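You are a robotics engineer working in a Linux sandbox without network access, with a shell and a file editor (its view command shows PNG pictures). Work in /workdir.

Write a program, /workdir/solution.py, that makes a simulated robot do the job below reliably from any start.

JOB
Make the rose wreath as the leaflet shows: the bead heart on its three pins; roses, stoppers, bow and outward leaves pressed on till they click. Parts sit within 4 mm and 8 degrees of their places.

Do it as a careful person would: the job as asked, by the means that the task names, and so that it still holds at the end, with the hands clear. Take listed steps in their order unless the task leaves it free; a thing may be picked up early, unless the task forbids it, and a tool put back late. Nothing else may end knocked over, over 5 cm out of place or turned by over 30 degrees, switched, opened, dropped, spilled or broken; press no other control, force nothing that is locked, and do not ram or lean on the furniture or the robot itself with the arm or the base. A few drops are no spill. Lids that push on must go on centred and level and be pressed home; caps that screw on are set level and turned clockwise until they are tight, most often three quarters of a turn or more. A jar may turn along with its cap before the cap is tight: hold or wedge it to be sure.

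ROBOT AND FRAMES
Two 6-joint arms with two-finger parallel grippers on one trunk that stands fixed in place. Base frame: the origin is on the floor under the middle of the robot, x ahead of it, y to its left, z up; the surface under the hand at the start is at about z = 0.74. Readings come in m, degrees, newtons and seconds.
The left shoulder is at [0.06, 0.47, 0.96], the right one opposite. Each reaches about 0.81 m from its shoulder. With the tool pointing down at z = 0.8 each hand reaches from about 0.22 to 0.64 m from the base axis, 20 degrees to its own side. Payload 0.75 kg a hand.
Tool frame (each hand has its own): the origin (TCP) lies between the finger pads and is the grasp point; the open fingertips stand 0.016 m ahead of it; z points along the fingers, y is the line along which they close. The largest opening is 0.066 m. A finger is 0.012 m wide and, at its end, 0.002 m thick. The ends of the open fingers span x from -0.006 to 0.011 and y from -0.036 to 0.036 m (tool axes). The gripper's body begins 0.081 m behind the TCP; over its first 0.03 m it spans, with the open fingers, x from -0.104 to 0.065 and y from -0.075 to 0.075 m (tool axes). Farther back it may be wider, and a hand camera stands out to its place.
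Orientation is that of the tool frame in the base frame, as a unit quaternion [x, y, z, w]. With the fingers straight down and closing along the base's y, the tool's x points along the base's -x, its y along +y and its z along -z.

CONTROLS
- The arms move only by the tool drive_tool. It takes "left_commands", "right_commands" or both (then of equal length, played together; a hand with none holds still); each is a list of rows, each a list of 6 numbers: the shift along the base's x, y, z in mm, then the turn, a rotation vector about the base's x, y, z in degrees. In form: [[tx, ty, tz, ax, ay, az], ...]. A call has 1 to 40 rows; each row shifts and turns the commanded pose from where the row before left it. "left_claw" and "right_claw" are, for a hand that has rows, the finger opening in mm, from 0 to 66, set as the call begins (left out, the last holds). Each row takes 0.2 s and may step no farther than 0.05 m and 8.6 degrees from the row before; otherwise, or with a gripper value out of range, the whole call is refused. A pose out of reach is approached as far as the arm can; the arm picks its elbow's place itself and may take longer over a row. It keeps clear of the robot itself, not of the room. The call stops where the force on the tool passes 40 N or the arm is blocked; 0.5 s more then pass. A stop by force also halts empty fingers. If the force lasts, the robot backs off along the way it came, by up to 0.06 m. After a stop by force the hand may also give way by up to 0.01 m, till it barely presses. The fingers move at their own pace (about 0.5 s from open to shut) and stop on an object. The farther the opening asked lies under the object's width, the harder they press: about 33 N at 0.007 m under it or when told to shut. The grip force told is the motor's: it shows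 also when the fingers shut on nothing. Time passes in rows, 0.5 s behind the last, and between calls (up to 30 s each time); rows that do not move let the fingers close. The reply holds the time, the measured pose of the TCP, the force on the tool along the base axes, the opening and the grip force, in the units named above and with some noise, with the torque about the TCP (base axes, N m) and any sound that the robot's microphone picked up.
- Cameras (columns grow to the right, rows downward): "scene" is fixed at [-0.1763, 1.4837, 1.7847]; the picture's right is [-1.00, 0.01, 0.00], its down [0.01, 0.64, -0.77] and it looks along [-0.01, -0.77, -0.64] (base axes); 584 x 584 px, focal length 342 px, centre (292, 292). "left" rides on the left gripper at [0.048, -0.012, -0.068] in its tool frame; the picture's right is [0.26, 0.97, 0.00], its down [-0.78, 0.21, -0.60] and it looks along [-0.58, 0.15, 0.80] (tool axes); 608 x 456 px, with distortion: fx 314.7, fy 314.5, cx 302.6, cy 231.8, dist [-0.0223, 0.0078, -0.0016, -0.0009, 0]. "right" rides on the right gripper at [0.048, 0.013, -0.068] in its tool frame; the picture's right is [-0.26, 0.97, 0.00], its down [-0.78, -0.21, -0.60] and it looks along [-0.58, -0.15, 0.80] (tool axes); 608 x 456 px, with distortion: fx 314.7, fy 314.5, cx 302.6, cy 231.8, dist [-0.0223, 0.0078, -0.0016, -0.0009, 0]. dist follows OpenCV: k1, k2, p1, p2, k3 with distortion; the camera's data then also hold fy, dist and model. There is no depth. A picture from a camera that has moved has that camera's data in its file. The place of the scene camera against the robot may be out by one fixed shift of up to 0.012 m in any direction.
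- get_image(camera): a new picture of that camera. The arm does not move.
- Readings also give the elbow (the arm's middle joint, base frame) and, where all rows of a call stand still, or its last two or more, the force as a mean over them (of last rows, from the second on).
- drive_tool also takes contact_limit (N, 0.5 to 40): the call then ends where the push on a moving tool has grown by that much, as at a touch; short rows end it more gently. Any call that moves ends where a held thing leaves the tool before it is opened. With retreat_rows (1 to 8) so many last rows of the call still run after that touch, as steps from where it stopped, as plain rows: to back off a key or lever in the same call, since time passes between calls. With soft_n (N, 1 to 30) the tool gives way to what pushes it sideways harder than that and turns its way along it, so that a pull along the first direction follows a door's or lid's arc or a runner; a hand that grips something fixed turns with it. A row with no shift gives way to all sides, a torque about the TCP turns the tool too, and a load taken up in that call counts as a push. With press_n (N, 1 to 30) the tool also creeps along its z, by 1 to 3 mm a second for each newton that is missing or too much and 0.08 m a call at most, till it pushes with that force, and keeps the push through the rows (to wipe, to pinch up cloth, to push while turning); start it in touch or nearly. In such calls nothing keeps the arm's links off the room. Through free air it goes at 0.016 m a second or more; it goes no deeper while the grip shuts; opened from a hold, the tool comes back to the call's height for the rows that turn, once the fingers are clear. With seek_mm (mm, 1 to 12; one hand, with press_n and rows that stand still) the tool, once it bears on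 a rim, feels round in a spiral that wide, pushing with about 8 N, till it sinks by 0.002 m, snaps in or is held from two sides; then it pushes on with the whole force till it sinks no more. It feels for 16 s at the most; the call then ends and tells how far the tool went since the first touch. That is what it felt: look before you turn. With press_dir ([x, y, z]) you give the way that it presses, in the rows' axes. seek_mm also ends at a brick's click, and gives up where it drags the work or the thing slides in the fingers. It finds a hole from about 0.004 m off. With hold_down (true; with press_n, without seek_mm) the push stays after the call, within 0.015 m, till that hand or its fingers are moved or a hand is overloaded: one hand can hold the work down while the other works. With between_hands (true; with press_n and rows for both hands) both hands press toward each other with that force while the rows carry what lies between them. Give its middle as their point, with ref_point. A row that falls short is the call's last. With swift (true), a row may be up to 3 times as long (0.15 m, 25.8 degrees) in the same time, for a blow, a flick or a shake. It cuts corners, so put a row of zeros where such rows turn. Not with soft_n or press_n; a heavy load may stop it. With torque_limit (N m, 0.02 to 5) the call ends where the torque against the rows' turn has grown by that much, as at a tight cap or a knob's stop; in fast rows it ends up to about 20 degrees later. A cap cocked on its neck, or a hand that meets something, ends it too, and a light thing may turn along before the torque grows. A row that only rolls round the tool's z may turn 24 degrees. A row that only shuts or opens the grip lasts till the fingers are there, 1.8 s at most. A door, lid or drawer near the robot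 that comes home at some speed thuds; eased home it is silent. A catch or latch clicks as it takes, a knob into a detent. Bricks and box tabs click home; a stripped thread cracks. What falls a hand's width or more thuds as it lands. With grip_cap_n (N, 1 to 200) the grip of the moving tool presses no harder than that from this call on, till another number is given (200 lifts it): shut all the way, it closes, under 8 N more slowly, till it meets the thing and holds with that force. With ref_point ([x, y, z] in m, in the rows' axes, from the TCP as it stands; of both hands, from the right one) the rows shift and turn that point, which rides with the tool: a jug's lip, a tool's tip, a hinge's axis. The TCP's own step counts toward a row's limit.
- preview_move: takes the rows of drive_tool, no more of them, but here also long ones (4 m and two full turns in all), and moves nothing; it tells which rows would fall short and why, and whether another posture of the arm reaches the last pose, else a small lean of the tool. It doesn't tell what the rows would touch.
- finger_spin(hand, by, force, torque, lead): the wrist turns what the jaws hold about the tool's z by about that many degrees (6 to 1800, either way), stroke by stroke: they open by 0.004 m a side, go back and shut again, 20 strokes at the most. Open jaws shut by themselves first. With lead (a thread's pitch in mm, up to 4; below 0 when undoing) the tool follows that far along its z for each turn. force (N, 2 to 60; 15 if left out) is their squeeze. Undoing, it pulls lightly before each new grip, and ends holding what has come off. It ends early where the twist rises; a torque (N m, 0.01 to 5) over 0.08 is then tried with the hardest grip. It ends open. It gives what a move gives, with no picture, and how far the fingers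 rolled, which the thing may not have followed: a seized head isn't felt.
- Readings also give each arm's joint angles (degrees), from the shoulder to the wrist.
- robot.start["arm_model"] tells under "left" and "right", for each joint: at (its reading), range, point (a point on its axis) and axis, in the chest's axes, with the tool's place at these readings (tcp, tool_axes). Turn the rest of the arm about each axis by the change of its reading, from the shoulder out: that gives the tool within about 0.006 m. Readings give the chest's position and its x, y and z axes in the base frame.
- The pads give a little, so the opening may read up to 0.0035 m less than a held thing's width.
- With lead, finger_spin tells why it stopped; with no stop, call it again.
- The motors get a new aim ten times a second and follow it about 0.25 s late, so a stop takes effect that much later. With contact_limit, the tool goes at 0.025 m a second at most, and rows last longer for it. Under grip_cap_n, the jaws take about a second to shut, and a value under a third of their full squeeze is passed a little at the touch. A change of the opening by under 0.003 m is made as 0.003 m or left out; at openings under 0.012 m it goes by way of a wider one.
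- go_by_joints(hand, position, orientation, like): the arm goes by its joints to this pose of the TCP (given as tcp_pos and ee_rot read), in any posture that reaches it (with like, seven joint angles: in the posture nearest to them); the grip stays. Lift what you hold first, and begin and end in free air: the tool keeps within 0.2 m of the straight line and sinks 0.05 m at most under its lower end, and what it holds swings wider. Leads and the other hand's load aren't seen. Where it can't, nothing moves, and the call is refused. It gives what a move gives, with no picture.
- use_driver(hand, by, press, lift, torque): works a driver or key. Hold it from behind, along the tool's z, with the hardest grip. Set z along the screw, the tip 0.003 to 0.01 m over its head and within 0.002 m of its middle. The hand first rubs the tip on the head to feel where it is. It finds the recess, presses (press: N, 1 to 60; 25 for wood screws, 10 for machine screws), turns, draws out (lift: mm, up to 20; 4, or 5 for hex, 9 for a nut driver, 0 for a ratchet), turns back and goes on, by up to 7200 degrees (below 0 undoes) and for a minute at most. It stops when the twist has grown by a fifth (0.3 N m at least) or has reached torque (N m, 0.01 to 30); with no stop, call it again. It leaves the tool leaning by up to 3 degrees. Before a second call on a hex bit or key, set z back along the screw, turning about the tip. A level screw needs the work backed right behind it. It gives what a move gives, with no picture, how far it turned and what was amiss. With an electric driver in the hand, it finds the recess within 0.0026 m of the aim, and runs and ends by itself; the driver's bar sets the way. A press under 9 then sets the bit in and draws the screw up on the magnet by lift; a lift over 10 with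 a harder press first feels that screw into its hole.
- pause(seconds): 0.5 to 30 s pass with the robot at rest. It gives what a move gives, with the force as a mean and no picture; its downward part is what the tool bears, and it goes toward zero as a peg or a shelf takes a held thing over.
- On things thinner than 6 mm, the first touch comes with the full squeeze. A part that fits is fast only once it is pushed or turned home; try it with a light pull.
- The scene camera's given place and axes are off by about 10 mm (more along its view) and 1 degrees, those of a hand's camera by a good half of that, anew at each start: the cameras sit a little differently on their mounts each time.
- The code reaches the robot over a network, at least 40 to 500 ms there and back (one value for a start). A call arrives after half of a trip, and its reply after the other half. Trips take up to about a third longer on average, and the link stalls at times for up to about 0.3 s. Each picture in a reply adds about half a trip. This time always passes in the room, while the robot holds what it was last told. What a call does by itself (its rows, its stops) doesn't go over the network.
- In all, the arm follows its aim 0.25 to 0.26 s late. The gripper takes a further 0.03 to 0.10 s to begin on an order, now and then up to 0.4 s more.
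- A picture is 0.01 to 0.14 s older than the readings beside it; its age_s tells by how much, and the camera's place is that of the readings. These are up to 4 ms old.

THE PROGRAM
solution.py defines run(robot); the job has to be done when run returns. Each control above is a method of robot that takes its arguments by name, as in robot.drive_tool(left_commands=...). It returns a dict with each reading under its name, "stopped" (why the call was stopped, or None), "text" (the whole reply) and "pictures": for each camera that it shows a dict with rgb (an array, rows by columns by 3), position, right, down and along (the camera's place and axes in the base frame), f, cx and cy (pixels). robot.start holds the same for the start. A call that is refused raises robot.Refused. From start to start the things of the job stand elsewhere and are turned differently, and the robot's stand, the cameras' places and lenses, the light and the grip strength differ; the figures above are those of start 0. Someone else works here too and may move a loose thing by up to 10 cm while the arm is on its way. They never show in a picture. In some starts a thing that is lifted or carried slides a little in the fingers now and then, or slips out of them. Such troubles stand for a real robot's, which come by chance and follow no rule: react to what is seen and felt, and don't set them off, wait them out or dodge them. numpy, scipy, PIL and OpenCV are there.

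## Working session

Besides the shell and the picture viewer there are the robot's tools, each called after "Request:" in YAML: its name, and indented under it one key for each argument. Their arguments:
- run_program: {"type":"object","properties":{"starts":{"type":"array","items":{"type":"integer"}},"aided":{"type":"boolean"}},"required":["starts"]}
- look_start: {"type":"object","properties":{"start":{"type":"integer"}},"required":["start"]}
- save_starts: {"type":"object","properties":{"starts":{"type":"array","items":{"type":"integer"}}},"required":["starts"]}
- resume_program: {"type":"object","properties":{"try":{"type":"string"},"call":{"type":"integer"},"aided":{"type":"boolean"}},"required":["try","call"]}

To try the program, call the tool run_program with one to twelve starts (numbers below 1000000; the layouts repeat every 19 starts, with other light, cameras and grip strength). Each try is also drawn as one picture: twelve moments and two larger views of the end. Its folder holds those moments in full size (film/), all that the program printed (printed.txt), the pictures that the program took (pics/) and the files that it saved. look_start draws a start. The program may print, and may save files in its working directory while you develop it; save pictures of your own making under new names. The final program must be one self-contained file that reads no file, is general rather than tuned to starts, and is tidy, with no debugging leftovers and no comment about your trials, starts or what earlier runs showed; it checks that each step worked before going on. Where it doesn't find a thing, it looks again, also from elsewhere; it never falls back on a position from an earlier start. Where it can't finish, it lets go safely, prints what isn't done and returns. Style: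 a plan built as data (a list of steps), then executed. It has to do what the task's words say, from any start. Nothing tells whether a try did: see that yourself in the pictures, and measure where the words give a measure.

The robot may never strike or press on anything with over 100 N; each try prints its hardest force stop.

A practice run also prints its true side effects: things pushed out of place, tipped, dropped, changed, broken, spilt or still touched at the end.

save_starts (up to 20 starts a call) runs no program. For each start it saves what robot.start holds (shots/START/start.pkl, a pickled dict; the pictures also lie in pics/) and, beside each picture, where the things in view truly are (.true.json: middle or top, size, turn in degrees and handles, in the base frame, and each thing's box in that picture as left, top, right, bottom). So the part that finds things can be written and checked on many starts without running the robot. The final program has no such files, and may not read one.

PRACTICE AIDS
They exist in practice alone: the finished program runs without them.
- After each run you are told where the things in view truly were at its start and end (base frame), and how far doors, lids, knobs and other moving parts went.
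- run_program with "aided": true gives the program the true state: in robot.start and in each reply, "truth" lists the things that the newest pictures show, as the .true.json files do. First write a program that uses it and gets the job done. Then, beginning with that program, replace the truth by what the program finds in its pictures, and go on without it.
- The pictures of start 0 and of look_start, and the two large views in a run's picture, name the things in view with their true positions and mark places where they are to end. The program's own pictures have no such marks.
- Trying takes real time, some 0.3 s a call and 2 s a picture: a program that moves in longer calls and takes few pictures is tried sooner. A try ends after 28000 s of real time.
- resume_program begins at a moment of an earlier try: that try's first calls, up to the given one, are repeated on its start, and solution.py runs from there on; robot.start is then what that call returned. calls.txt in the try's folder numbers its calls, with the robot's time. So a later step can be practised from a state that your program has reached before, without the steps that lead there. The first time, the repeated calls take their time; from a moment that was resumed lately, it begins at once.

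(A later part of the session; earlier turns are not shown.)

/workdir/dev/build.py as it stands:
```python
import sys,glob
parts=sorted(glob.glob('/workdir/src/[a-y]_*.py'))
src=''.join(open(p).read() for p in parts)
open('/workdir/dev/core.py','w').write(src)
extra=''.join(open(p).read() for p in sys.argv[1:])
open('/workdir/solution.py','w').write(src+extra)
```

```bash
cd /workdir; sed -n 331,700p src/j_job.py; cat src/p_plan.py
```

```text
            pose = lying_stopper(views, apply(pose, (0, 0, 0.0095)))
            say("   stopper", np.degrees(np.arccos(pose[2, 2])), np.degrees(np.arctan2(pose[1, 0], pose[0, 0])))  #dbg
        part.pose = level(*apply(pose, (0, 0, 0.8 * part.grasp.height))[:2], TABLE, 0)
        self.clutter = [post for post in self.clutter if norm(part.middle[:2] - post[:2]) > 0.045]
        return pose

    def righting(self, part, pose):
        """The best way to turn a part from this pose toward upright, or else to bring it where that can be done.

        Returns the arm, and its tool's poses for taking the part and for letting it go."""
        tilt, axis = np.arccos(pose[2, 2]), np.arctan2(pose[1, 0], pose[0, 0])
        point = np.maximum(apply(pose, (0, 0, part.grasp.height)), (-np.inf, -np.inf, TABLE + 0.0115))
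        ways = inv(pose) @ [pinching(point, axis + rad(side), rad(lean))
                            for side in (90, -90) for lean in range(-54, 55, 6)]
        takes = pose @ turns(24 if tilt > rad(170) else 1)[:, None] @ ways
        obstacles, options = self.obstacles(part), []
        spots = (self.free_spots(part.kind, obstacles, DECK_EDGE + 0.09)[::3, None] @ turns(12)).reshape(-1, 4, 4)
        if len(spots):
            puts = [spots[:, None] @ resting(part.kind, rot_x(end)) @ ways for end in (max(tilt - rad(100), 0), tilt)]
            efforts = {arm: [self.effort(arm, tools, part.grasp.opening, obstacles) for tools in (takes, *puts)]
                       for arm in self.arms}
            onward = RELAY_COST + np.min([(moved + turned.min(0)).min(1) for _, turned, moved in efforts.values()], 0)
            for arm, (take, turned, moved) in efforts.items():
                for tools, costs in zip(puts, (take.min(0) + turned, take.min(0) + moved + onward[:, None])):
                    i, way = np.unravel_index(costs.argmin(), costs.shape)
                    options.append((costs[i, way], arm, takes[take[:, way].argmin(), way], tools[i, way]))
        cost, *best = min(options, key=lambda option: option[0], default=[np.inf])
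        say("   righting", cost, [np.degrees(np.arccos(-m[2, 2])).round() for m in best[1:]], [(m[:2, 3] * 1e3).round().tolist() for m in best[1:]])  #dbg
        if not np.isfinite(cost):
            raise Trouble(f"the {part.kind} has tipped over where no hand can right it")
        return best

    def stand_up(self, part):
        """Make sure that a part stands upright, or turn it that way. From upside down that takes two turns."""
        pose = self.examine(part)
        part.sure = pose[2, 2] > 0.99
        if not part.sure:
            arm, take, put = self.righting(part, pose)
            self.travel(arm, hover(take), claw=part.grasp.opening)
            self.take(arm, part, take)
            self.travel(arm, raised(put, 0.04), hang=0.05)
            arm.glide(raised(put, 0.012), 0.01)
            arm.glide(raised(put, 0.002), 0.005, rest=3)
            part.pose = level(*apply(arm.pose, PINCH)[:2], TABLE, 0)
            self.let_go(arm, part.grasp.opening)

    # -- pressing on

    def lookout(self, held, seat, height):
        """Where to hold a part above its seat, so that the camera sees the seat past the part and the fingers."""
        arm, view = held.arm, held.first_view
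        covered = view.cover(held.pieces, view.tool @ held.grip) | view.fingers
        room = cv2.distanceTransform(np.pad(1 - covered, 1), cv2.DIST_L2, 3)

        def merit(pose):
            pixel = view.project([raised(seat, 0.01)[:3, 3]], pose @ inv(held.grip) @ arm.mount)
            aside = norm((pose - seat)[:2, 3]) / height
            return min(sample(room, pixel)[0], 50) - 30 * aside - 1e4 * held.under_deck(pose)

        shifts = height * np.array(list(itertools.product(np.linspace(-0.6, 0.6, 9), np.linspace(-0.6, 0.6, 9), [1])))
        return max((arm.eased(shifted(seat, shift) @ inv(held.grip), 26) @ held.grip for shift in shifts), key=merit)

    def call_helper(self, arm, point, lean, far):
        """Bring the other hand's camera to bear on a point, while this arm stays where it is."""
        helper, = set(self.arms) - {arm}
        self.busy = set()
        self.view_from(helper, point, lean=lean, far=far, shoot=False)
        self.busy.add(arm)
        return helper

    def present(self, held):
        """Hold a sprig out to the other hand's camera, to read which way its leaves point."""
        arm, side = held.arm, np.sign(held.arm.shoulder[1])
        self.travel(arm, tool_pose((0.36, 0.04 * side, 0.9), rad(-80) * side, rad(27)), hang=held.hang, rest=3)
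        helper = self.call_helper(arm, apply(held.pose, (0.02, 0, 0)), 20, 0.28)
        note("presented", kind=held.part.kind, grip=held.first_grip, tool=arm.pose)  #dbg
        view = held.seen_by(helper)
        held.read_roll(view, arm.pose, PRESENTING)
        held.grip = held.rolled

    def press_on(self, held, step):
        arm, part, search = held.arm, held.part, Search()
        opening = part.grasp.width + SPARE_OPENING
        if held.masked:
            self.present(held)
        for _ in range(3):
            slot = inv(self.form) @ self.best_pose(held, self.form @ step.slot, opening)
            self.aim = arm, self.form @ slot @ inv(held.grip)
            views = [self.carry(held, self.lookout(held, self.form @ slot, step.peg + gap)) for gap in (0.1, 0.038)]
            if not self.locate_form(views, slot, part):
                raise Trouble("the form is no longer where it was")
            if self.thread(held, self.form @ slot, step.peg, search):
                self.press(held, self.form @ slot)
            arm.relax()
            if "snap" in arm.sounds:
                part.slot = slot
                if is_round(part.kind):
                    self.draw_home(held)
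                self.let_go(arm, opening)
                if not is_round(part.kind):
                    self.check_direction(arm, part)
                return
        raise Trouble(f"the {part.kind} did not go on its peg")

    def draw_home(self, held):
        """Pressing makes the form creep. Draw it toward its home by the part that has just clicked on."""
        arm, start = held.arm, held.pose
        back = (self.form_home @ held.part.slot - start)[:3, 3] * (1, 1, 0)
        if norm(back) > 0.004:
            goal = shifted(arm.pose, back * (min(norm(back), 0.012) + 0.004) / norm(back))
            if arm.margin(goal) > 0.15:
                arm.glide(goal, 0.004, rest=3)
                self.form = shifted(self.form, (held.pose - start)[:3, 3] * (1, 1, 0))
                say("   drawn", back * 1e3, (held.pose - start)[:3, 3] * 1e3)  #dbg

    def check_direction(self, arm, part):
        """See which way a part points on its peg. Once it has clicked it no longer turns, so a flaw is only noted."""
        arm.send([], claw=0.066)
        note("left", kind=part.kind, slot=part.slot)  #dbg
        view = arm.look()
        self.locate_form([view], part.slot)
        seat = self.place_of(part)
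        view.hide(self.cover(view, self.others(part)))
        result = fit([Sight(view, part.look.pieces, part.look.mix)], seat, PRESSING)
        turn = np.degrees(abs(yaw_of(inv(result.pose) @ seat)))
        say("   points", turn, (result.pose - seat)[:3, 3] * 1e3, "q", result.quality, result.seen)  #dbg
        if turn > 8 and result.quality > 0.45:
            self.flaws.append(f"a {part.kind} points {turn:.0f} degrees off")

    def thread(self, held, seat, peg, search):
        """Dab a part on the peg till its socket takes it. Peg is the height of the peg's top over the seat."""
        arm, mouth = held.arm, held.grip[:3, 3]
        tool = seat @ inv(held.grip)
        arm.sounds = ""
        arm.glide(raised(tool, peg + 0.016), 0.008)
        for dab in range(6):
            aim = shifted(tool, search.aim())
            arm.nudge(raised(aim, peg + 0.006), mouth, trust=0 if dab else 1)
            show("near", held, seat)  #dbg
            if norm((apply(arm.pose, mouth) - apply(aim, mouth))[:2]) > 0.003:
                arm.nudge(raised(aim, peg + 0.005), mouth)
                show("near", held, seat)  #dbg
            arm.nudge(raised(aim, peg - 0.008), mouth, rest=3, trust=0.5)
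            show("in", held, seat)  #dbg
            if (held.pose - seat)[2, 3] > peg - 0.005:
                arm.send([arm.sent + arm.load(mouth, 2.5)], rest=3)
                show("more", held, seat)  #dbg
            held.feel()
            miss = (held.pose - seat)[:3, 3]
            if miss[2] < peg - 0.005:
                return True
            search.missed(miss)
        return False

    def press(self, held, seat):
        """Push a threaded part down, harder and harder, till it clicks."""
        arm, mouth = held.arm, held.grip[:3, 3]
        drops = np.linspace(0, (held.pose - seat)[2, 3], 5)[1:]
        arm.follow([arm.steer(raised(arm.pose, -drop), mouth) for drop in drops], trust=0)
        show("down", held, seat)  #dbg
        base = arm.sent
        for force in range(4, 36, 4):
            if "snap" in arm.sounds or arm.send(np.linspace(arm.sent, base + arm.load(mouth, force), 3)[1:], rest=3):
                break
            show(f"press {force}", held, seat)  #dbg

    # -- the bead heart

    def watch(self, held, helper):
        """Measure both the heart and the form in a picture of the other hand. Returns how far off the eyelets are."""
        note("watch", grip=held.grip, tool=held.arm.pose, form=self.form)  #dbg
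        view = held.seen_by(helper)
        sights, pivot = [Sight(view, BEADS, (0, 0.5, 0.5))], held.pose @ inv(held.first_grip) @ frame(pos=PINCH)
        result = fit(sights, held.pose, CARRYING, pivot=pivot)
        if result.quality < 0.5:
            starts = [pivot @ twist((0, 0, 0, *rad(turn))) @ inv(pivot) @ held.pose
                      for turn in itertools.product((0, 8, -8), (0, 10, -10), (0, 4, -4))]
            result = best_fit(fit(sights, start, CARRYING, pivot=pivot) for start in starts)
        grip = inv(held.arm.pose) @ result.pose
        say("   watch", (grip - held.first_grip)[:3, 3] * 1e3, np.degrees(turn_between(held.first_grip, grip)), "q", result.quality, result.seen)  #dbg
        if result.quality < 0.35:
            raise Trouble("the bead heart is not where the hand should hold it")
        held.grip = grip
        if held.tilt > rad(7):
            raise Trouble("the bead heart tips in the fingers")
        view.hide(held.cover(view))
        if not self.locate_form([view], np.eye(4), held.part):
            raise Trouble("the form is no longer where it was")
        say("     seen", self.eyelet_misses(held) * 1e3)  #dbg
        return self.eyelet_misses(held)

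    def eyelet_misses(self, held):
        return apply(held.pose, EYELETS) - apply(raised(self.form, RIM), EYELETS)

    def lay_heart(self, held, step):
        arm, part = held.arm, held.part

        def lower(height, trust):
            goal = raised(self.form @ step.slot, height) @ inv(held.grip)
            arm.nudge(goal, apply(held.grip, EYELETS.mean(0)), rest=3, trust=trust)
            say("     lower", height * 1e3, self.eyelet_misses(held) * 1e3, arm.reply.get(arm.side + "_mean force"))  #dbg
            held.feel()

        arm.glide(raised(arm.pose, 0.06), 0.012, rest=3)
        note("lifted", grip=held.grip)  #dbg
        if held.check(arm.look()) < 0.45 or held.tilt > rad(4):
            raise Trouble("the bead heart tips in the fingers")
        self.travel(arm, raised(self.form @ step.slot, 0.07) @ inv(held.grip), hang=held.hang + 0.03, rest=3)
        held.feel()
        self.aim = arm, self.form @ step.slot @ inv(held.grip)
        helper = self.call_helper(arm, apply(self.form, (0.01, 0.03 * np.sign(arm.shoulder[1]), 0.03)), 8, 0.29)
        self.watch(held, helper)
        for _ in range(8):
            arm.glide(raised(self.form @ step.slot, 0.045) @ inv(held.grip), 0.008)
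            lower(step.peg + 0.012, 1)
            self.watch(held, helper)
            for _ in range(4):
                lower(step.peg + 0.006, 0.6)
                if norm(self.eyelet_misses(held)[:, :2], axis=1).max() < 0.002:
                    break
            lower(step.peg - 0.009, 0.5)
            misses = self.watch(held, helper)
            if norm(misses[:, :2], axis=1).max() < 0.004 and misses[:, 2].max() < step.peg - 0.003:
                lower(0.002, 0)
                part.pose, part.slot = held.pose, step.slot
                self.let_go(arm, part.grasp.width + SPARE_OPENING)
                held.grip = inv(arm.pose) @ part.pose
                misses = self.watch(held, helper)
                if norm(misses[:, :2], axis=1).max() > 0.004 or misses[:, 2].max() > 0.006:
                    part.pose, part.slot = held.pose, None
                return
            arm.relax()
        raise Trouble("the bead heart did not go on its pins")

    # -- a whole step

    def attempt(self, step):
        """Make one move toward a step."""
        loose = [part for part in self.parts if part.kind == step.kind and part.slot is None]
        if loose and not any(part.sure for part in loose):
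            self.part = loose[0]
            self.stand_up(self.part)
            return
        move = self.choose(step, [part for part in loose if part.sure])
        say(step.kind, step.slot[:2, 3] * 1e3, move.arm.side, "from", move.part.pose[:2, 3] * 1e3, "cost", move.cost, "lean", np.degrees(np.arccos(-move.tool[2, 2])), "via", None if move.spot is None else move.spot[:2, 3] * 1e3, "call", self.robot.n)  #dbg
        self.part = move.part
        held = self.pick(move.arm, move.part, move.tool)
        if held is None:
            return
        if move.spot is not None:
            self.set_down(held, move.spot)
        elif step.kind == "bead heart":
            self.lay_heart(held, step)
        else:
            self.press_on(held, step)

    def free_hands(self):
        """Put back what is held, open the fingers and lift them."""
        held = self.held
        if held and held.there:
            arm, tool = held.arm, held.first_view.tool
            with contextlib.suppress(Trouble):
                self.travel(arm, raised(tool, 0.03), hang=held.hang + 0.03)
                arm.glide(raised(tool, 0.002), 0.008, rest=3)
        for arm in self.busy | ({held.arm} if held else set()):
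            self.let_go(arm, arm.read("grip_width") + 0.008)

    def do(self, step):
        """Bring one part to its place, whatever goes wrong on the way. Returns whether that worked."""
        for _ in range(14):
            self.part = self.aim = None
            try:
                if self.stale:
                    self.survey()
                    self.stale = False
                self.attempt(step)
            except FAULTS as trouble:
                print(f"{step.kind}: {trouble}")
                if not isinstance(trouble, Trouble): import traceback; say(traceback.format_exc())  #dbg
                say("TROUBLE", str(trouble), "call", self.robot.n, [(a.reply["stopped"], a.sounds, a.read("grip_width"), a.pose[:3, 3].round(3).tolist()) for a in self.busy])  #dbg
                if self.aim and (not self.held or self.held.there):
                    self.bad_aims.append(self.aim)
                self.doubts += filter(None, [self.part])
                self.free_hands()
                self.stale = True
            if any(distance(part.slot, step.slot) < 0.001 for part in self.placed):
                return True
        return False


def show(tag, held, seat):  #dbg
    arm = held.arm; say("    ", tag, (held.pose - seat)[:3, 3] * 1e3, "rot", np.degrees(turn_between(seat, held.pose)).round(1), "F", np.round(arm.reply.get(arm.side + "_mean force") or 0, 1), arm.sounds)  #dbg
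# ---------------------------------------------------------------- the plan

def steps(kind, places, seat, top, yaws=itertools.repeat(0)):
    """The steps for parts of a kind: where on the form they go, at what height, and on pegs that end at what height."""
    return [Step(kind, level(x, y, seat, rad(yaw)), top - seat) for (x, y), yaw in zip(places, yaws)]


PLAN = (steps("red rose", RED_PEGS, PAD, ROSE_PEG_TOP)
        + steps("cream rose", CREAM_PEGS, PAD, ROSE_PEG_TOP)
        + steps("pink rose", PINK_PEGS[::-1], PAD, ROSE_PEG_TOP)
        + steps("bead heart", [(0, 0)], RIM, PIN_TOP)
        + steps("stopper", PINS, RIM + 0.0035, PIN_TOP)
        + steps("leaf sprig", LEAF_PEGS, RIM, RIM_PEG_TOP, [23, -23, 101.6, -101.6])
        + steps("bow", [BOW_PEG], RIM, RIM_PEG_TOP))


def run(robot):
    worker, left = Worker(robot), list(PLAN)
    WORKERS.append(worker)  #dbg
    try:
        worker.calibrate()
        while left and worker.do(left[0]):
            left.pop(0)
    except FAULTS as trouble:
        print(trouble)
    for arm in list(worker.busy):
        with contextlib.suppress(Trouble):
            worker.park(arm)
    undone = [f"{count} x {kind}" for kind, count in Counter(step.kind for step in left).items()] + worker.flaws
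    print("Not done: " + ", ".join(undone) if undone else "The wreath is finished.")
WORKERS = []  #dbg
```

```bash
cd /workdir; python3 dev/build.py dev/rec.py dev/e8.py; tail -3 solution.py; cat dev/rec.py | head -60
```

```text
        w.held=None;arm.glide(hover(arm.pose),0.012)
    Worker.let_go=let_go
FORCED={}
import pickle, time, os
np.set_printoptions(precision=4, suppress=True, linewidth=200)
class Recorder:
    def __init__(s, robot):
        s._r = robot; s.start = robot.start; s.Refused = robot.Refused; s.log = [('start', {}, robot.start)]; s.n = 0; s.truth = None
    def __getattr__(s, name):
        f = getattr(s._r, name)
        def g(**kw):
            r = f(**kw); s.n += 1
            r2 = dict(r); r2.pop('text', None); r2['n'] = s.n
            if r.get('pictures'):
                r2['pictures'] = {c: dict(p, rgb=None) for c, p in r['pictures'].items()}
                s.truth = r.get('truth')
            else: r2.pop('truth', None)
            s.log.append((name, kw, r2)); return r
        return g
    def note(s, tag, **kw): s.log.append(('note', dict(kw, tag=tag), {}))
    def save(s): pickle.dump(s.log, open('log.pkl', 'wb'))
def this_start(): return int(os.getcwd().split('start')[-1].split('_')[0])
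real_run = run
def run(robot):
    import sys, traceback
    robot = Recorder(robot); NOTES.append(robot.note); out = sys.stdout; sys.stdout = open('out.txt', 'w', buffering=1); t0 = time.time()
    try: go(robot)
    except BaseException:
        traceback.print_exc(file=sys.stdout); print(traceback.format_exc()[-200:], file=out)
    finally:
        print('END cpu', time.process_time(), 'wall', time.time() - t0, 'calls', robot.n)
        sys.stdout.close(); sys.stdout = out; robot.save()
```

Request:
run_program:
  starts: [56,57,58,59,60,61,62,63,64,65,66,67]

```text
start 56: the program ran to its end; ended at 1569 s after 801 calls; force stops 0; side effects: none; picture: runs/024_start56/film.png
truly, at the start (base frame, m): pegged heart form middle [0.392, 0.07, 0.762], turned -90.0 degrees; leaf sprig middle [0.255, 0.32, 0.75], turned -91.0 degrees; leaf sprig middle [0.278, 0.175, 0.75], turned -73.0 degrees; leaf sprig middle [0.556, 0.465, 0.75], turned -106.0 degrees; leaf sprig middle [0.551, 0.355, 0.75], turned 20.0 degrees; eyelet bead heart middle [0.37, 0.408, 0.747], turned -90.0 degrees; cream silk rose middle [0.458, -0.405, 0.76], turned -144.0 degrees; cream silk rose middle [0.316, -0.192, 0.76], turned -39.0 degrees; cream silk rose middle [0.589, -0.356, 0.76], turned -152.0 degrees; pink silk rose middle [0.591, -0.093, 0.76], turned 155.0 degrees; pink silk rose middle [0.492, -0.158, 0.76], turned -16.0 degrees; red silk rose middle [0.271, -0.299, 0.76], turned -88.0 degrees; red silk rose middle [0.64, -0.231, 0.76], turned -122.0 degrees; pink silk rose middle [0.485, -0.312, 0.76], turned 153.0 degrees; pink silk rose middle [0.4, -0.157, 0.76], turned -57.0 degrees; pink silk rose middle [0.395, -0.316, 0.76], turned 86.0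 degrees
truly, at the end (base frame, m): pegged heart form middle [0.393, 0.074, 0.762], turned -89.0 degrees; leaf sprig middle [0.426, -0.095, 0.774], turned 172.0 degrees; leaf sprig middle [0.413, 0.243, 0.774], turned 13.0 degrees; leaf sprig middle [0.539, 0.184, 0.774], turned -67.0 degrees; leaf sprig middle [0.545, -0.027, 0.774], turned -113.0 degrees; eyelet bead heart middle [0.394, 0.075, 0.771], turned -89.0 degrees; cream silk rose middle [0.464, 0.112, 0.784], turned -53.0 degrees; cream silk rose middle [0.322, 0.072, 0.784], turned -29.0 degrees; cream silk rose middle [0.466, 0.04, 0.784], turned -144.0 degrees; pink silk rose middle [0.459, 0.167, 0.784], turned -102.0 degrees; pink silk rose middle [0.365, 0.045, 0.784], turned -58.0 degrees; red silk rose middle [0.414, 0.047, 0.784], turned 151.0 degrees; red silk rose middle [0.412, 0.101, 0.784], turned -88.0 degrees; pink silk rose middle [0.412, -0.006, 0.784], turned -169.0 degrees; pink silk rose middle [0.363, 0.101, 0.784], turned -59.0 degrees; pink silk rose middle [0.463, -0.015, 0.784], turned 38.0 degrees

start 57: the program ran to its end; ended at 1103 s after 507 calls; force stops 0; side effects: none; picture: runs/024_start57/film.png
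truly, at the start (base frame, m): pegged heart form middle [0.392, 0.17, 0.762], turned -90.0 degrees; leaf sprig middle [0.28, 0.443, 0.75], turned -76.0 degrees; leaf sprig middle [0.264, 0.244, 0.75], turned -80.0 degrees; leaf sprig middle [0.57, 0.576, 0.75], turned -151.0 degrees; leaf sprig middle [0.594, 0.311, 0.75], turned 27.0 degrees; eyelet bead heart middle [0.373, 0.52, 0.747], turned -88.0 degrees; cream silk rose middle [0.378, -0.063, 0.76], turned -17.0 degrees; cream silk rose middle [0.261, -0.055, 0.76], turned -43.0 degrees; cream silk rose middle [0.555, -0.237, 0.76], turned -19.0 degrees; pink silk rose middle [0.261, -0.135, 0.76], turned 51.0 degrees; pink silk rose middle [0.445, -0.245, 0.76], turned 2.0 degrees; red silk rose middle [0.238, -0.227, 0.76], turned 146.0 degrees; red silk rose middle [0.378, -0.136, 0.76], turned 170.0 degrees; pink silk rose middle [0.606, -0.157, 0.76], turned -16.0 degrees; pink silk rose middle [0.576, -0.078, 0.76], turned -92.0 degrees; pink silk rose middle [0.347, -0.216, 0.76], turned -53.0 degrees
truly, at the end (base frame, m): pegged heart form middle [0.392, 0.17, 0.762], turned -90.0 degrees; leaf sprig middle [0.28, 0.443, 0.75], turned -76.0 degrees; leaf sprig middle [0.264, 0.244, 0.75], turned -80.0 degrees; leaf sprig middle [0.57, 0.576, 0.75], turned -151.0 degrees; leaf sprig middle [0.594, 0.311, 0.75], turned 27.0 degrees; eyelet bead heart middle [0.373, 0.52, 0.747], turned -88.0 degrees; cream silk rose middle [0.372, -0.056, 0.76], turned -19.0 degrees; cream silk rose middle [0.261, -0.055, 0.76], turned -43.0 degrees; cream silk rose middle [0.555, -0.237, 0.76], turned -19.0 degrees; pink silk rose middle [0.261, -0.135, 0.76], turned 51.0 degrees; pink silk rose middle [0.445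, -0.245, 0.76], turned 2.0 degrees; red silk rose middle [0.412, 0.197, 0.784], turned -45.0 degrees; red silk rose middle [0.378, -0.136, 0.76], turned 170.0 degrees; pink silk rose middle [0.606, -0.157, 0.76], turned -16.0 degrees; pink silk rose middle [0.576, -0.078, 0.76], turned -92.0 degrees; pink silk rose middle [0.347, -0.216, 0.76], turned -53.0 degrees

start 58: the program ran to its end; ended at 1369 s after 794 calls; force stops 0; side effects: none; picture: runs/024_start58/film.png
truly, at the start (base frame, m): pegged heart form middle [0.392, -0.03, 0.762], turned -90.0 degrees; leaf sprig middle [0.255, 0.224, 0.75], turned -85.0 degrees; leaf sprig middle [0.278, 0.097, 0.75], turned -130.0 degrees; leaf sprig middle [0.572, 0.328, 0.75], turned -7.0 degrees; leaf sprig middle [0.706, 0.455, 0.75], turned -48.0 degrees; eyelet bead heart middle [0.372, 0.332, 0.747], turned -90.0 degrees; cream silk rose middle [0.334, -0.337, 0.76], turned -75.0 degrees; cream silk rose middle [0.234, -0.251, 0.76], turned -43.0 degrees; cream silk rose middle [0.545, -0.384, 0.76], turned 67.0 degrees; pink silk rose middle [0.502, -0.303, 0.76], turned -175.0 degrees; pink silk rose middle [0.426, -0.27, 0.76], turned 47.0 degrees; red silk rose middle [0.542, -0.474, 0.76], turned 153.0 degrees; red silk rose middle [0.601, -0.196, 0.76], turned 38.0 degrees; pink silk rose middle [0.334, -0.254, 0.76], turned -117.0 degrees; pink silk rose middle [0.251, -0.376, 0.76], turned -109.0 degrees; pink silk rose middle [0.246, -0.451, 0.76], turned 5.0 degrees
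truly, at the end (base frame, m): pegged heart form middle [0.394, -0.029, 0.762], turned -88.0 degrees; leaf sprig middle [0.414, 0.14, 0.774], turned 13.0 degrees; leaf sprig middle [0.547, -0.129, 0.774], turned -112.0 degrees; leaf sprig middle [0.54, 0.082, 0.774], turned -66.0 degrees; leaf sprig middle [0.427, -0.198, 0.774], turned 171.0 degrees; eyelet bead heart middle [0.397, -0.028, 0.771], turned -88.0 degrees; cream silk rose middle [0.324, -0.031, 0.784], turned 54.0 degrees; cream silk rose middle [0.467, -0.063, 0.784], turned 147.0 degrees; cream silk rose middle [0.465, 0.009, 0.784], turned 107.0 degrees; pink silk rose middle [0.409, 0.051, 0.784], turned -132.0 degrees; pink silk rose middle [0.414, -0.109, 0.784], turned 72.0 degrees; red silk rose middle [0.414, -0.002, 0.784], turned -148.0 degrees; red silk rose middle [0.415, -0.056, 0.784], turned 62.0 degrees; pink silk rose middle [0.365, -0.002, 0.784], turned 23.0 degrees; pink silk rose middle [0.465, -0.118, 0.784], turned 141.0 degrees; pink silk rose middle [0.46, 0.064, 0.784], turned 91.0 degrees

start 59: the program ran to its end; ended at 1457 s after 849 calls; force stops 0; side effects: none; picture: runs/024_start59/film.png
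truly, at the start (base frame, m): pegged heart form middle [0.356, 0.07, 0.762], turned -90.0 degrees; leaf sprig middle [0.256, 0.297, 0.75], turned -84.0 degrees; leaf sprig middle [0.255, 0.177, 0.75], turned -132.0 degrees; leaf sprig middle [0.524, 0.342, 0.75], turned 121.0 degrees; leaf sprig middle [0.56, 0.517, 0.75], turned -77.0 degrees; eyelet bead heart middle [0.34, 0.427, 0.747], turned -87.0 degrees; cream silk rose middle [0.503, -0.315, 0.76], turned 10.0 degrees; cream silk rose middle [0.358, -0.179, 0.76], turned -157.0 degrees; cream silk rose middle [0.425, -0.326, 0.76], turned -3.0 degrees; pink silk rose middle [0.246, -0.208, 0.76], turned -179.0 degrees; pink silk rose middle [0.558, -0.123, 0.76], turned -20.0 degrees; red silk rose middle [0.236, -0.363, 0.76], turned -21.0 degrees; red silk rose middle [0.436, -0.185, 0.76], turned -108.0 degrees; pink silk rose middle [0.523, -0.236, 0.76], turned 54.0 degrees; pink silk rose middle [0.611, -0.313, 0.76], turned -6.0 degrees; pink silk rose middle [0.317, -0.347, 0.76], turned -44.0 degrees
truly, at the end (base frame, m): pegged heart form middle [0.369, 0.068, 0.762], turned -90.0 degrees; leaf sprig middle [0.395, 0.237, 0.774], turned 11.0 degrees; leaf sprig middle [0.396, -0.102, 0.774], turned 167.0 degrees; leaf sprig middle [0.519, 0.174, 0.774], turned -69.0 degrees; leaf sprig middle [0.519, -0.037, 0.774], turned -116.0 degrees; eyelet bead heart middle [0.372, 0.069, 0.771], turned -90.0 degrees; cream silk rose middle [0.442, 0.032, 0.784], turned 15.0 degrees; cream silk rose middle [0.442, 0.104, 0.784], turned 105.0 degrees; cream silk rose middle [0.299, 0.068, 0.784], turned 35.0 degrees; pink silk rose middle [0.387, 0.148, 0.784], turned 3.0 degrees; pink silk rose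 middle [0.438, 0.159, 0.784], turned 34.0 degrees; red silk rose middle [0.39, 0.041, 0.784], turned -140.0 degrees; red silk rose middle [0.39, 0.095, 0.784], turned 125.0 degrees; pink silk rose middle [0.341, 0.04, 0.784], turned 21.0 degrees; pink silk rose middle [0.341, 0.096, 0.784], turned 21.0 degrees; pink silk rose middle [0.437, -0.023, 0.784], turned 76.0 degrees

start 60: the program ran to its end; ended at 1546 s after 811 calls; force stops 0; side effects: none; picture: runs/024_start60/film.png
truly, at the start (base frame, m): pegged heart form middle [0.392, 0.07, 0.762], turned -90.0 degrees; leaf sprig middle [0.352, 0.399, 0.75], turned -108.0 degrees; leaf sprig middle [0.305, 0.189, 0.75], turned -101.0 degrees; leaf sprig middle [0.636, 0.54, 0.75], turned 14.0 degrees; leaf sprig middle [0.573, 0.425, 0.75], turned -90.0 degrees; eyelet bead heart middle [0.37, 0.408, 0.747], turned -90.0 degrees; cream silk rose middle [0.429, -0.146, 0.76], turned -80.0 degrees; cream silk rose middle [0.529, -0.189, 0.76], turned 88.0 degrees; pink silk rose middle [0.597, -0.284, 0.76], turned 150.0 degrees; pink silk rose middle [0.633, -0.183, 0.76], turned -17.0 degrees; red silk rose middle [0.288, -0.315, 0.76], turned 160.0 degrees; red silk rose middle [0.372, -0.38, 0.76], turned -81.0 degrees; pink silk rose middle [0.339, -0.167, 0.76], turned -118.0 degrees; pink silk rose middle [0.258, -0.145, 0.76], turned -2.0 degrees; pink silk rose middle [0.44, -0.228, 0.76], turned 159.0 degrees; pink silk rose middle [0.509, -0.3, 0.76], turned -7.0 degrees
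truly, at the end (base frame, m): pegged heart form middle [0.391, 0.067, 0.762], turned -90.0 degrees; leaf sprig middle [0.417, 0.236, 0.774], turned 11.0 degrees; leaf sprig middle [0.419, -0.102, 0.774], turned 168.0 degrees; leaf sprig middle [0.541, -0.038, 0.774], turned -116.0 degrees; leaf sprig middle [0.54, 0.174, 0.774], turned -67.0 degrees; eyelet bead heart middle [0.394, 0.069, 0.771], turned -90.0 degrees; cream silk rose middle [0.321, 0.068, 0.784], turned -60.0 degrees; cream silk rose middle [0.464, 0.031, 0.784], turned -76.0 degrees; cream silk rose middle [0.464, 0.103, 0.784], turned -80.0 degrees; pink silk rose middle [0.409, 0.147, 0.784], turned 15.0 degrees; pink silk rose middle [0.46, -0.024, 0.784], turned 76.0 degrees; red silk rose middle [0.412, 0.04, 0.784], turned 50.0 degrees; red silk rose middle [0.412, 0.094, 0.784], turned -171.0 degrees; pink silk rose middle [0.46, 0.158, 0.784], turned -100.0 degrees; pink silk rose middle [0.363, 0.04, 0.784], turned -70.0 degrees; pink silk rose middle [0.363, 0.096, 0.784], turned 160.0 degrees

start 61: the program ran to its end; ended at 1302 s after 754 calls; force stops 0; side effects: none; picture: runs/024_start61/film.png
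truly, at the start (base frame, m): pegged heart form middle [0.392, 0.07, 0.762], turned -90.0 degrees; leaf sprig middle [0.255, 0.32, 0.75], turned -80.0 degrees; leaf sprig middle [0.327, 0.215, 0.75], turned -84.0 degrees; leaf sprig middle [0.577, 0.466, 0.75], turned 90.0 degrees; leaf sprig middle [0.536, 0.309, 0.75], turned 84.0 degrees; eyelet bead heart middle [0.356, 0.415, 0.747], turned -89.0 degrees; cream silk rose middle [0.515, -0.327, 0.76], turned 85.0 degrees; cream silk rose middle [0.323, -0.151, 0.76], turned 156.0 degrees; cream silk rose middle [0.467, -0.176, 0.76], turned 166.0 degrees; pink silk rose middle [0.298, -0.282, 0.76], turned 71.0 degrees; pink silk rose middle [0.394, -0.22, 0.76], turned 94.0 degrees; red silk rose middle [0.336, -0.359, 0.76], turned 154.0 degrees; red silk rose middle [0.602, -0.284, 0.76], turned 101.0 degrees; pink silk rose middle [0.552, -0.167, 0.76], turned -25.0 degrees; pink silk rose middle [0.521, -0.252, 0.76], turned 114.0 degrees; pink silk rose middle [0.443, -0.293, 0.76], turned 171.0 degrees
truly, at the end (base frame, m): pegged heart form middle [0.393, 0.072, 0.762], turned -88.0 degrees; leaf sprig middle [0.427, -0.096, 0.774], turned 171.0 degrees; leaf sprig middle [0.538, 0.184, 0.774], turned -66.0 degrees; leaf sprig middle [0.547, -0.026, 0.774], turned -111.0 degrees; leaf sprig middle [0.412, 0.242, 0.774], turned 15.0 degrees; eyelet bead heart middle [0.394, 0.072, 0.771], turned -88.0 degrees; cream silk rose middle [0.323, 0.07, 0.784], turned 132.0 degrees; cream silk rose middle [0.465, 0.111, 0.784], turned -148.0 degrees; cream silk rose middle [0.467, 0.039, 0.784], turned 147.0 degrees; pink silk rose middle [0.459, 0.165, 0.784], turned -128.0 degrees; pink silk rose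 middle [0.408, 0.153, 0.784], turned 127.0 degrees; red silk rose middle [0.415, 0.046, 0.784], turned 42.0 degrees; red silk rose middle [0.413, 0.1, 0.784], turned 141.0 degrees; pink silk rose middle [0.465, -0.016, 0.784], turned 58.0 degrees; pink silk rose middle [0.364, 0.099, 0.784], turned 131.0 degrees; pink silk rose middle [0.414, -0.007, 0.784], turned -153.0 degrees

start 62: the program ran to its end; ended at 1326 s after 760 calls; force stops 0; side effects: none; picture: runs/024_start62/film.png
truly, at the start (base frame, m): pegged heart form middle [0.392, 0.07, 0.762], turned -90.0 degrees; leaf sprig middle [0.243, 0.331, 0.75], turned -92.0 degrees; leaf sprig middle [0.253, 0.175, 0.75], turned -113.0 degrees; leaf sprig middle [0.562, 0.356, 0.75], turned 14.0 degrees; eyelet bead heart middle [0.354, 0.424, 0.747], turned -87.0 degrees; cream silk rose middle [0.349, -0.191, 0.76], turned -107.0 degrees; cream silk rose middle [0.256, -0.156, 0.76], turned -40.0 degrees; cream silk rose middle [0.354, -0.398, 0.76], turned -125.0 degrees; pink silk rose middle [0.255, -0.239, 0.76], turned 43.0 degrees; pink silk rose middle [0.465, -0.151, 0.76], turned 86.0 degrees; red silk rose middle [0.254, -0.337, 0.76], turned 104.0 degrees; red silk rose middle [0.439, -0.271, 0.76], turned -30.0 degrees; pink silk rose middle [0.596, -0.338, 0.76], turned -10.0 degrees; pink silk rose middle [0.548, -0.228, 0.76], turned -4.0 degrees; pink silk rose middle [0.351, -0.285, 0.76], turned -38.0 degrees; pink silk rose middle [0.462, -0.37, 0.76], turned -171.0 degrees
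truly, at the end (base frame, m): pegged heart form middle [0.39, 0.074, 0.762], turned -88.0 degrees; leaf sprig middle [0.409, 0.243, 0.774], turned 14.0 degrees; leaf sprig middle [0.424, -0.095, 0.774], turned 171.0 degrees; leaf sprig middle [0.535, 0.186, 0.774], turned -65.0 degrees; leaf sprig middle [0.543, -0.027, 0.774], turned -117.0 degrees; eyelet bead heart middle [0.392, 0.075, 0.771], turned -88.0 degrees; cream silk rose middle [0.463, 0.04, 0.784], turned 87.0 degrees; cream silk rose middle [0.461, 0.112, 0.784], turned -64.0 degrees; cream silk rose middle [0.319, 0.071, 0.784], turned 143.0 degrees; pink silk rose middle [0.461, -0.015, 0.784], turned -53.0 degrees; pink silk rose middle [0.405, 0.154, 0.784], turned 19.0 degrees; red silk rose middle [0.411, 0.047, 0.784], turned -17.0 degrees; red silk rose middle [0.409, 0.101, 0.784], turned -148.0 degrees; pink silk rose middle [0.41, -0.006, 0.784], turned 33.0 degrees; pink silk rose middle [0.36, 0.101, 0.784], turned 13.0 degrees; pink silk rose middle [0.455, 0.167, 0.784], turned 11.0 degrees

start 63: the program ran to its end; ended at 1321 s after 805 calls; force stops 0; side effects: none; picture: runs/024_start63/film.png
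truly, at the start (base frame, m): pegged heart form middle [0.392, 0.07, 0.762], turned -90.0 degrees; leaf sprig middle [0.251, 0.328, 0.75], turned -87.0 degrees; leaf sprig middle [0.294, 0.219, 0.75], turned -63.0 degrees; leaf sprig middle [0.548, 0.531, 0.75], turned -16.0 degrees; leaf sprig middle [0.598, 0.251, 0.75], turned 164.0 degrees; eyelet bead heart middle [0.37, 0.408, 0.747], turned -90.0 degrees; cream silk rose middle [0.345, -0.26, 0.76], turned 1.0 degrees; cream silk rose middle [0.482, -0.231, 0.76], turned 5.0 degrees; cream silk rose middle [0.565, -0.254, 0.76], turned -30.0 degrees; pink silk rose middle [0.268, -0.235, 0.76], turned 45.0 degrees; pink silk rose middle [0.399, -0.35, 0.76], turned 106.0 degrees; red silk rose middle [0.307, -0.324, 0.76], turned 176.0 degrees; red silk rose middle [0.594, -0.166, 0.76], turned 5.0 degrees; pink silk rose middle [0.308, -0.152, 0.76], turned -91.0 degrees; pink silk rose middle [0.646, -0.324, 0.76], turned 62.0 degrees; pink silk rose middle [0.397, -0.172, 0.76], turned -59.0 degrees
truly, at the end (base frame, m): pegged heart form middle [0.39, 0.071, 0.762], turned -89.0 degrees; leaf sprig middle [0.411, 0.241, 0.774], turned 13.0 degrees; leaf sprig middle [0.537, 0.181, 0.774], turned -67.0 degrees; leaf sprig middle [0.541, -0.031, 0.774], turned -114.0 degrees; leaf sprig middle [0.421, -0.098, 0.774], turned 170.0 degrees; eyelet bead heart middle [0.392, 0.072, 0.771], turned -89.0 degrees; cream silk rose middle [0.319, 0.07, 0.784], turned 165.0 degrees; cream silk rose middle [0.463, 0.037, 0.784], turned 12.0 degrees; cream silk rose middle [0.462, 0.109, 0.784], turned -74.0 degrees; pink silk rose middle [0.46, -0.018, 0.784], turned -68.0 degrees; pink silk rose middle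 [0.457, 0.164, 0.784], turned -10.0 degrees; red silk rose middle [0.411, 0.045, 0.784], turned -23.0 degrees; red silk rose middle [0.41, 0.099, 0.784], turned 24.0 degrees; pink silk rose middle [0.406, 0.152, 0.784], turned -67.0 degrees; pink silk rose middle [0.361, 0.099, 0.784], turned 96.0 degrees; pink silk rose middle [0.362, 0.043, 0.784], turned -89.0 degrees

start 64: the program ran to its end; ended at 1403 s after 779 calls; force stops 0; side effects: none; picture: runs/024_start64/film.png
truly, at the start (base frame, m): pegged heart form middle [0.392, 0.07, 0.762], turned -90.0 degrees; leaf sprig middle [0.27, 0.332, 0.75], turned -83.0 degrees; leaf sprig middle [0.267, 0.223, 0.75], turned -122.0 degrees; leaf sprig middle [0.608, 0.237, 0.75], turned 142.0 degrees; leaf sprig middle [0.559, 0.525, 0.75], turned 44.0 degrees; eyelet bead heart middle [0.361, 0.414, 0.747], turned -91.0 degrees; cream silk rose middle [0.346, -0.242, 0.76], turned -98.0 degrees; cream silk rose middle [0.566, -0.163, 0.76], turned -22.0 degrees; cream silk rose middle [0.379, -0.344, 0.76], turned 152.0 degrees; pink silk rose middle [0.25, -0.27, 0.76], turned 29.0 degrees; pink silk rose middle [0.62, -0.245, 0.76], turned -106.0 degrees; red silk rose middle [0.515, -0.329, 0.76], turned 97.0 degrees; red silk rose middle [0.458, -0.228, 0.76], turned 172.0 degrees; pink silk rose middle [0.297, -0.161, 0.76], turned -34.0 degrees; pink silk rose middle [0.538, -0.262, 0.76], turned -168.0 degrees; pink silk rose middle [0.23, -0.37, 0.76], turned 90.0 degrees
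truly, at the end (base frame, m): pegged heart form middle [0.389, 0.073, 0.762], turned -90.0 degrees; leaf sprig middle [0.539, -0.032, 0.774], turned -114.0 degrees; leaf sprig middle [0.415, 0.242, 0.774], turned 10.0 degrees; leaf sprig middle [0.417, -0.097, 0.774], turned 169.0 degrees; leaf sprig middle [0.538, 0.179, 0.774], turned -69.0 degrees; eyelet bead heart middle [0.392, 0.073, 0.771], turned -90.0 degrees; cream silk rose middle [0.462, 0.109, 0.784], turned -180.0 degrees; cream silk rose middle [0.462, 0.037, 0.784], turned -35.0 degrees; cream silk rose middle [0.319, 0.073, 0.784], turned 51.0 degrees; pink silk rose middle [0.407, 0.153, 0.784], turned -136.0 degrees; pink silk rose middle [0.458, 0.164, 0.784], turned -130.0 degrees; red silk rose middle [0.41, 0.046, 0.784], turned 135.0 degrees; red silk rose middle [0.41, 0.1, 0.784], turned -8.0 degrees; pink silk rose middle [0.407, -0.007, 0.784], turned -26.0 degrees; pink silk rose middle [0.361, 0.045, 0.784], turned 165.0 degrees; pink silk rose middle [0.458, -0.018, 0.784], turned 34.0 degrees

start 65: the program ran to its end; ended at 1440 s after 806 calls; force stops 0; side effects: none; picture: runs/024_start65/film.png
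truly, at the start (base frame, m): pegged heart form middle [0.392, 0.07, 0.762], turned -90.0 degrees; leaf sprig middle [0.248, 0.315, 0.75], turned -99.0 degrees; leaf sprig middle [0.284, 0.184, 0.75], turned -96.0 degrees; leaf sprig middle [0.53, 0.524, 0.75], turned 87.0 degrees; leaf sprig middle [0.541, 0.395, 0.75], turned 154.0 degrees; eyelet bead heart middle [0.359, 0.421, 0.747], turned -91.0 degrees; cream silk rose middle [0.359, -0.233, 0.76], turned 15.0 degrees; cream silk rose middle [0.489, -0.276, 0.76], turned -3.0 degrees; cream silk rose middle [0.349, -0.165, 0.76], turned -85.0 degrees; pink silk rose middle [0.596, -0.058, 0.76], turned -75.0 degrees; pink silk rose middle [0.285, -0.348, 0.76], turned -128.0 degrees; red silk rose middle [0.487, -0.183, 0.76], turned 65.0 degrees; red silk rose middle [0.596, -0.365, 0.76], turned -97.0 degrees; pink silk rose middle [0.555, -0.282, 0.76], turned -80.0 degrees; pink silk rose middle [0.603, -0.146, 0.76], turned -164.0 degrees; pink silk rose middle [0.357, -0.335, 0.76], turned 172.0 degrees
truly, at the end (base frame, m): pegged heart form middle [0.395, 0.07, 0.762], turned -90.0 degrees; leaf sprig middle [0.423, -0.1, 0.774], turned 168.0 degrees; leaf sprig middle [0.543, 0.177, 0.774], turned -68.0 degrees; leaf sprig middle [0.418, 0.239, 0.774], turned 13.0 degrees; leaf sprig middle [0.545, -0.034, 0.774], turned -114.0 degrees; eyelet bead heart middle [0.396, 0.071, 0.771], turned -90.0 degrees; cream silk rose middle [0.324, 0.069, 0.784], turned 45.0 degrees; cream silk rose middle [0.467, 0.106, 0.784], turned 170.0 degrees; cream silk rose middle [0.467, 0.034, 0.784], turned 26.0 degrees; pink silk rose middle [0.463, 0.161, 0.784], turned 141.0 degrees; pink silk rose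 middle [0.412, 0.15, 0.784], turned -110.0 degrees; red silk rose middle [0.415, 0.043, 0.784], turned 86.0 degrees; red silk rose middle [0.415, 0.097, 0.784], turned -49.0 degrees; pink silk rose middle [0.366, 0.042, 0.784], turned -79.0 degrees; pink silk rose middle [0.464, -0.021, 0.784], turned -69.0 degrees; pink silk rose middle [0.412, -0.01, 0.784], turned -20.0 degrees

start 66: the program ran to its end; ended at 1378 s after 844 calls; force stops 0; side effects: none; picture: runs/024_start66/film.png
truly, at the start (base frame, m): pegged heart form middle [0.392, 0.07, 0.762], turned -90.0 degrees; leaf sprig middle [0.297, 0.294, 0.75], turned -82.0 degrees; leaf sprig middle [0.27, 0.158, 0.75], turned -80.0 degrees; leaf sprig middle [0.603, 0.535, 0.75], turned 24.0 degrees; leaf sprig middle [0.565, 0.427, 0.75], turned -44.0 degrees; eyelet bead heart middle [0.357, 0.423, 0.747], turned -85.0 degrees; cream silk rose middle [0.342, -0.219, 0.76], turned -80.0 degrees; cream silk rose middle [0.268, -0.174, 0.76], turned 48.0 degrees; cream silk rose middle [0.542, -0.344, 0.76], turned -52.0 degrees; pink silk rose middle [0.378, -0.407, 0.76], turned 24.0 degrees; pink silk rose middle [0.637, -0.204, 0.76], turned -133.0 degrees; red silk rose middle [0.248, -0.382, 0.76], turned -45.0 degrees; red silk rose middle [0.555, -0.242, 0.76], turned 90.0 degrees; pink silk rose middle [0.364, -0.145, 0.76], turned -65.0 degrees; pink silk rose middle [0.591, -0.093, 0.76], turned -101.0 degrees; pink silk rose middle [0.339, -0.299, 0.76], turned 74.0 degrees
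truly, at the end (base frame, m): pegged heart form middle [0.392, 0.071, 0.762], turned -91.0 degrees; leaf sprig middle [0.543, 0.175, 0.774], turned -68.0 degrees; leaf sprig middle [0.421, 0.24, 0.774], turned 10.0 degrees; leaf sprig middle [0.54, -0.036, 0.774], turned -116.0 degrees; leaf sprig middle [0.416, -0.099, 0.774], turned 167.0 degrees; eyelet bead heart middle [0.393, 0.072, 0.771], turned -91.0 degrees; cream silk rose middle [0.322, 0.073, 0.784], turned -61.0 degrees; cream silk rose middle [0.466, 0.106, 0.784], turned 105.0 degrees; cream silk rose middle [0.464, 0.034, 0.784], turned -51.0 degrees; pink silk rose middle [0.408, -0.009, 0.784], turned -76.0 degrees; pink silk rose middle [0.459, -0.021, 0.784], turned -41.0 degrees; red silk rose middle [0.412, 0.044, 0.784], turned -151.0 degrees; red silk rose middle [0.413, 0.098, 0.784], turned 119.0 degrees; pink silk rose middle [0.363, 0.044, 0.784], turned -112.0 degrees; pink silk rose middle [0.463, 0.161, 0.784], turned -72.0 degrees; pink silk rose middle [0.412, 0.151, 0.784], turned 23.0 degrees

start 67: the program ran to its end; ended at 1169 s after 724 calls; force stops 0; side effects: none; picture: runs/024_start67/film.png
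truly, at the start (base frame, m): pegged heart form middle [0.392, 0.07, 0.762], turned -90.0 degrees; leaf sprig middle [0.272, 0.334, 0.75], turned -80.0 degrees; leaf sprig middle [0.319, 0.212, 0.75], turned -115.0 degrees; leaf sprig middle [0.576, 0.523, 0.75], turned -166.0 degrees; leaf sprig middle [0.576, 0.303, 0.75], turned -76.0 degrees; eyelet bead heart middle [0.37, 0.408, 0.747], turned -90.0 degrees; cream silk rose middle [0.5, -0.229, 0.76], turned -27.0 degrees; cream silk rose middle [0.261, -0.155, 0.76], turned -43.0 degrees; cream silk rose middle [0.632, -0.36, 0.76], turned 4.0 degrees; pink silk rose middle [0.425, -0.147, 0.76], turned 102.0 degrees; red silk rose middle [0.238, -0.357, 0.76], turned 151.0 degrees; red silk rose middle [0.404, -0.24, 0.76], turned -127.0 degrees; pink silk rose middle [0.341, -0.155, 0.76], turned -121.0 degrees; pink silk rose middle [0.505, -0.324, 0.76], turned 10.0 degrees; pink silk rose middle [0.343, -0.335, 0.76], turned 33.0 degrees; pink silk rose middle [0.421, -0.315, 0.76], turned 20.0 degrees
truly, at the end (base frame, m): pegged heart form middle [0.388, 0.07, 0.762], turned -89.0 degrees; leaf sprig middle [0.419, -0.099, 0.774], turned 171.0 degrees; leaf sprig middle [0.411, 0.24, 0.774], turned 12.0 degrees; leaf sprig middle [0.536, 0.179, 0.774], turned -70.0 degrees; leaf sprig middle [0.54, -0.032, 0.774], turned -114.0 degrees; eyelet bead heart middle [0.39, 0.071, 0.771], turned -89.0 degrees; cream silk rose middle [0.318, 0.069, 0.784], turned 10.0 degrees; cream silk rose middle [0.46, 0.107, 0.784], turned -80.0 degrees; cream silk rose middle [0.461, 0.035, 0.784], turned 16.0 degrees; pink silk rose middle [0.458, -0.02, 0.784], turned -53.0 degrees; pink silk rose middle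 [0.36, 0.042, 0.784], turned 59.0 degrees; red silk rose middle [0.409, 0.044, 0.784], turned 22.0 degrees; red silk rose middle [0.408, 0.098, 0.784], turned 100.0 degrees; pink silk rose middle [0.407, -0.009, 0.784], turned -119.0 degrees; pink silk rose middle [0.359, 0.098, 0.784], turned 31.0 degrees; pink silk rose middle [0.456, 0.162, 0.784], turned 70.0 degrees
```

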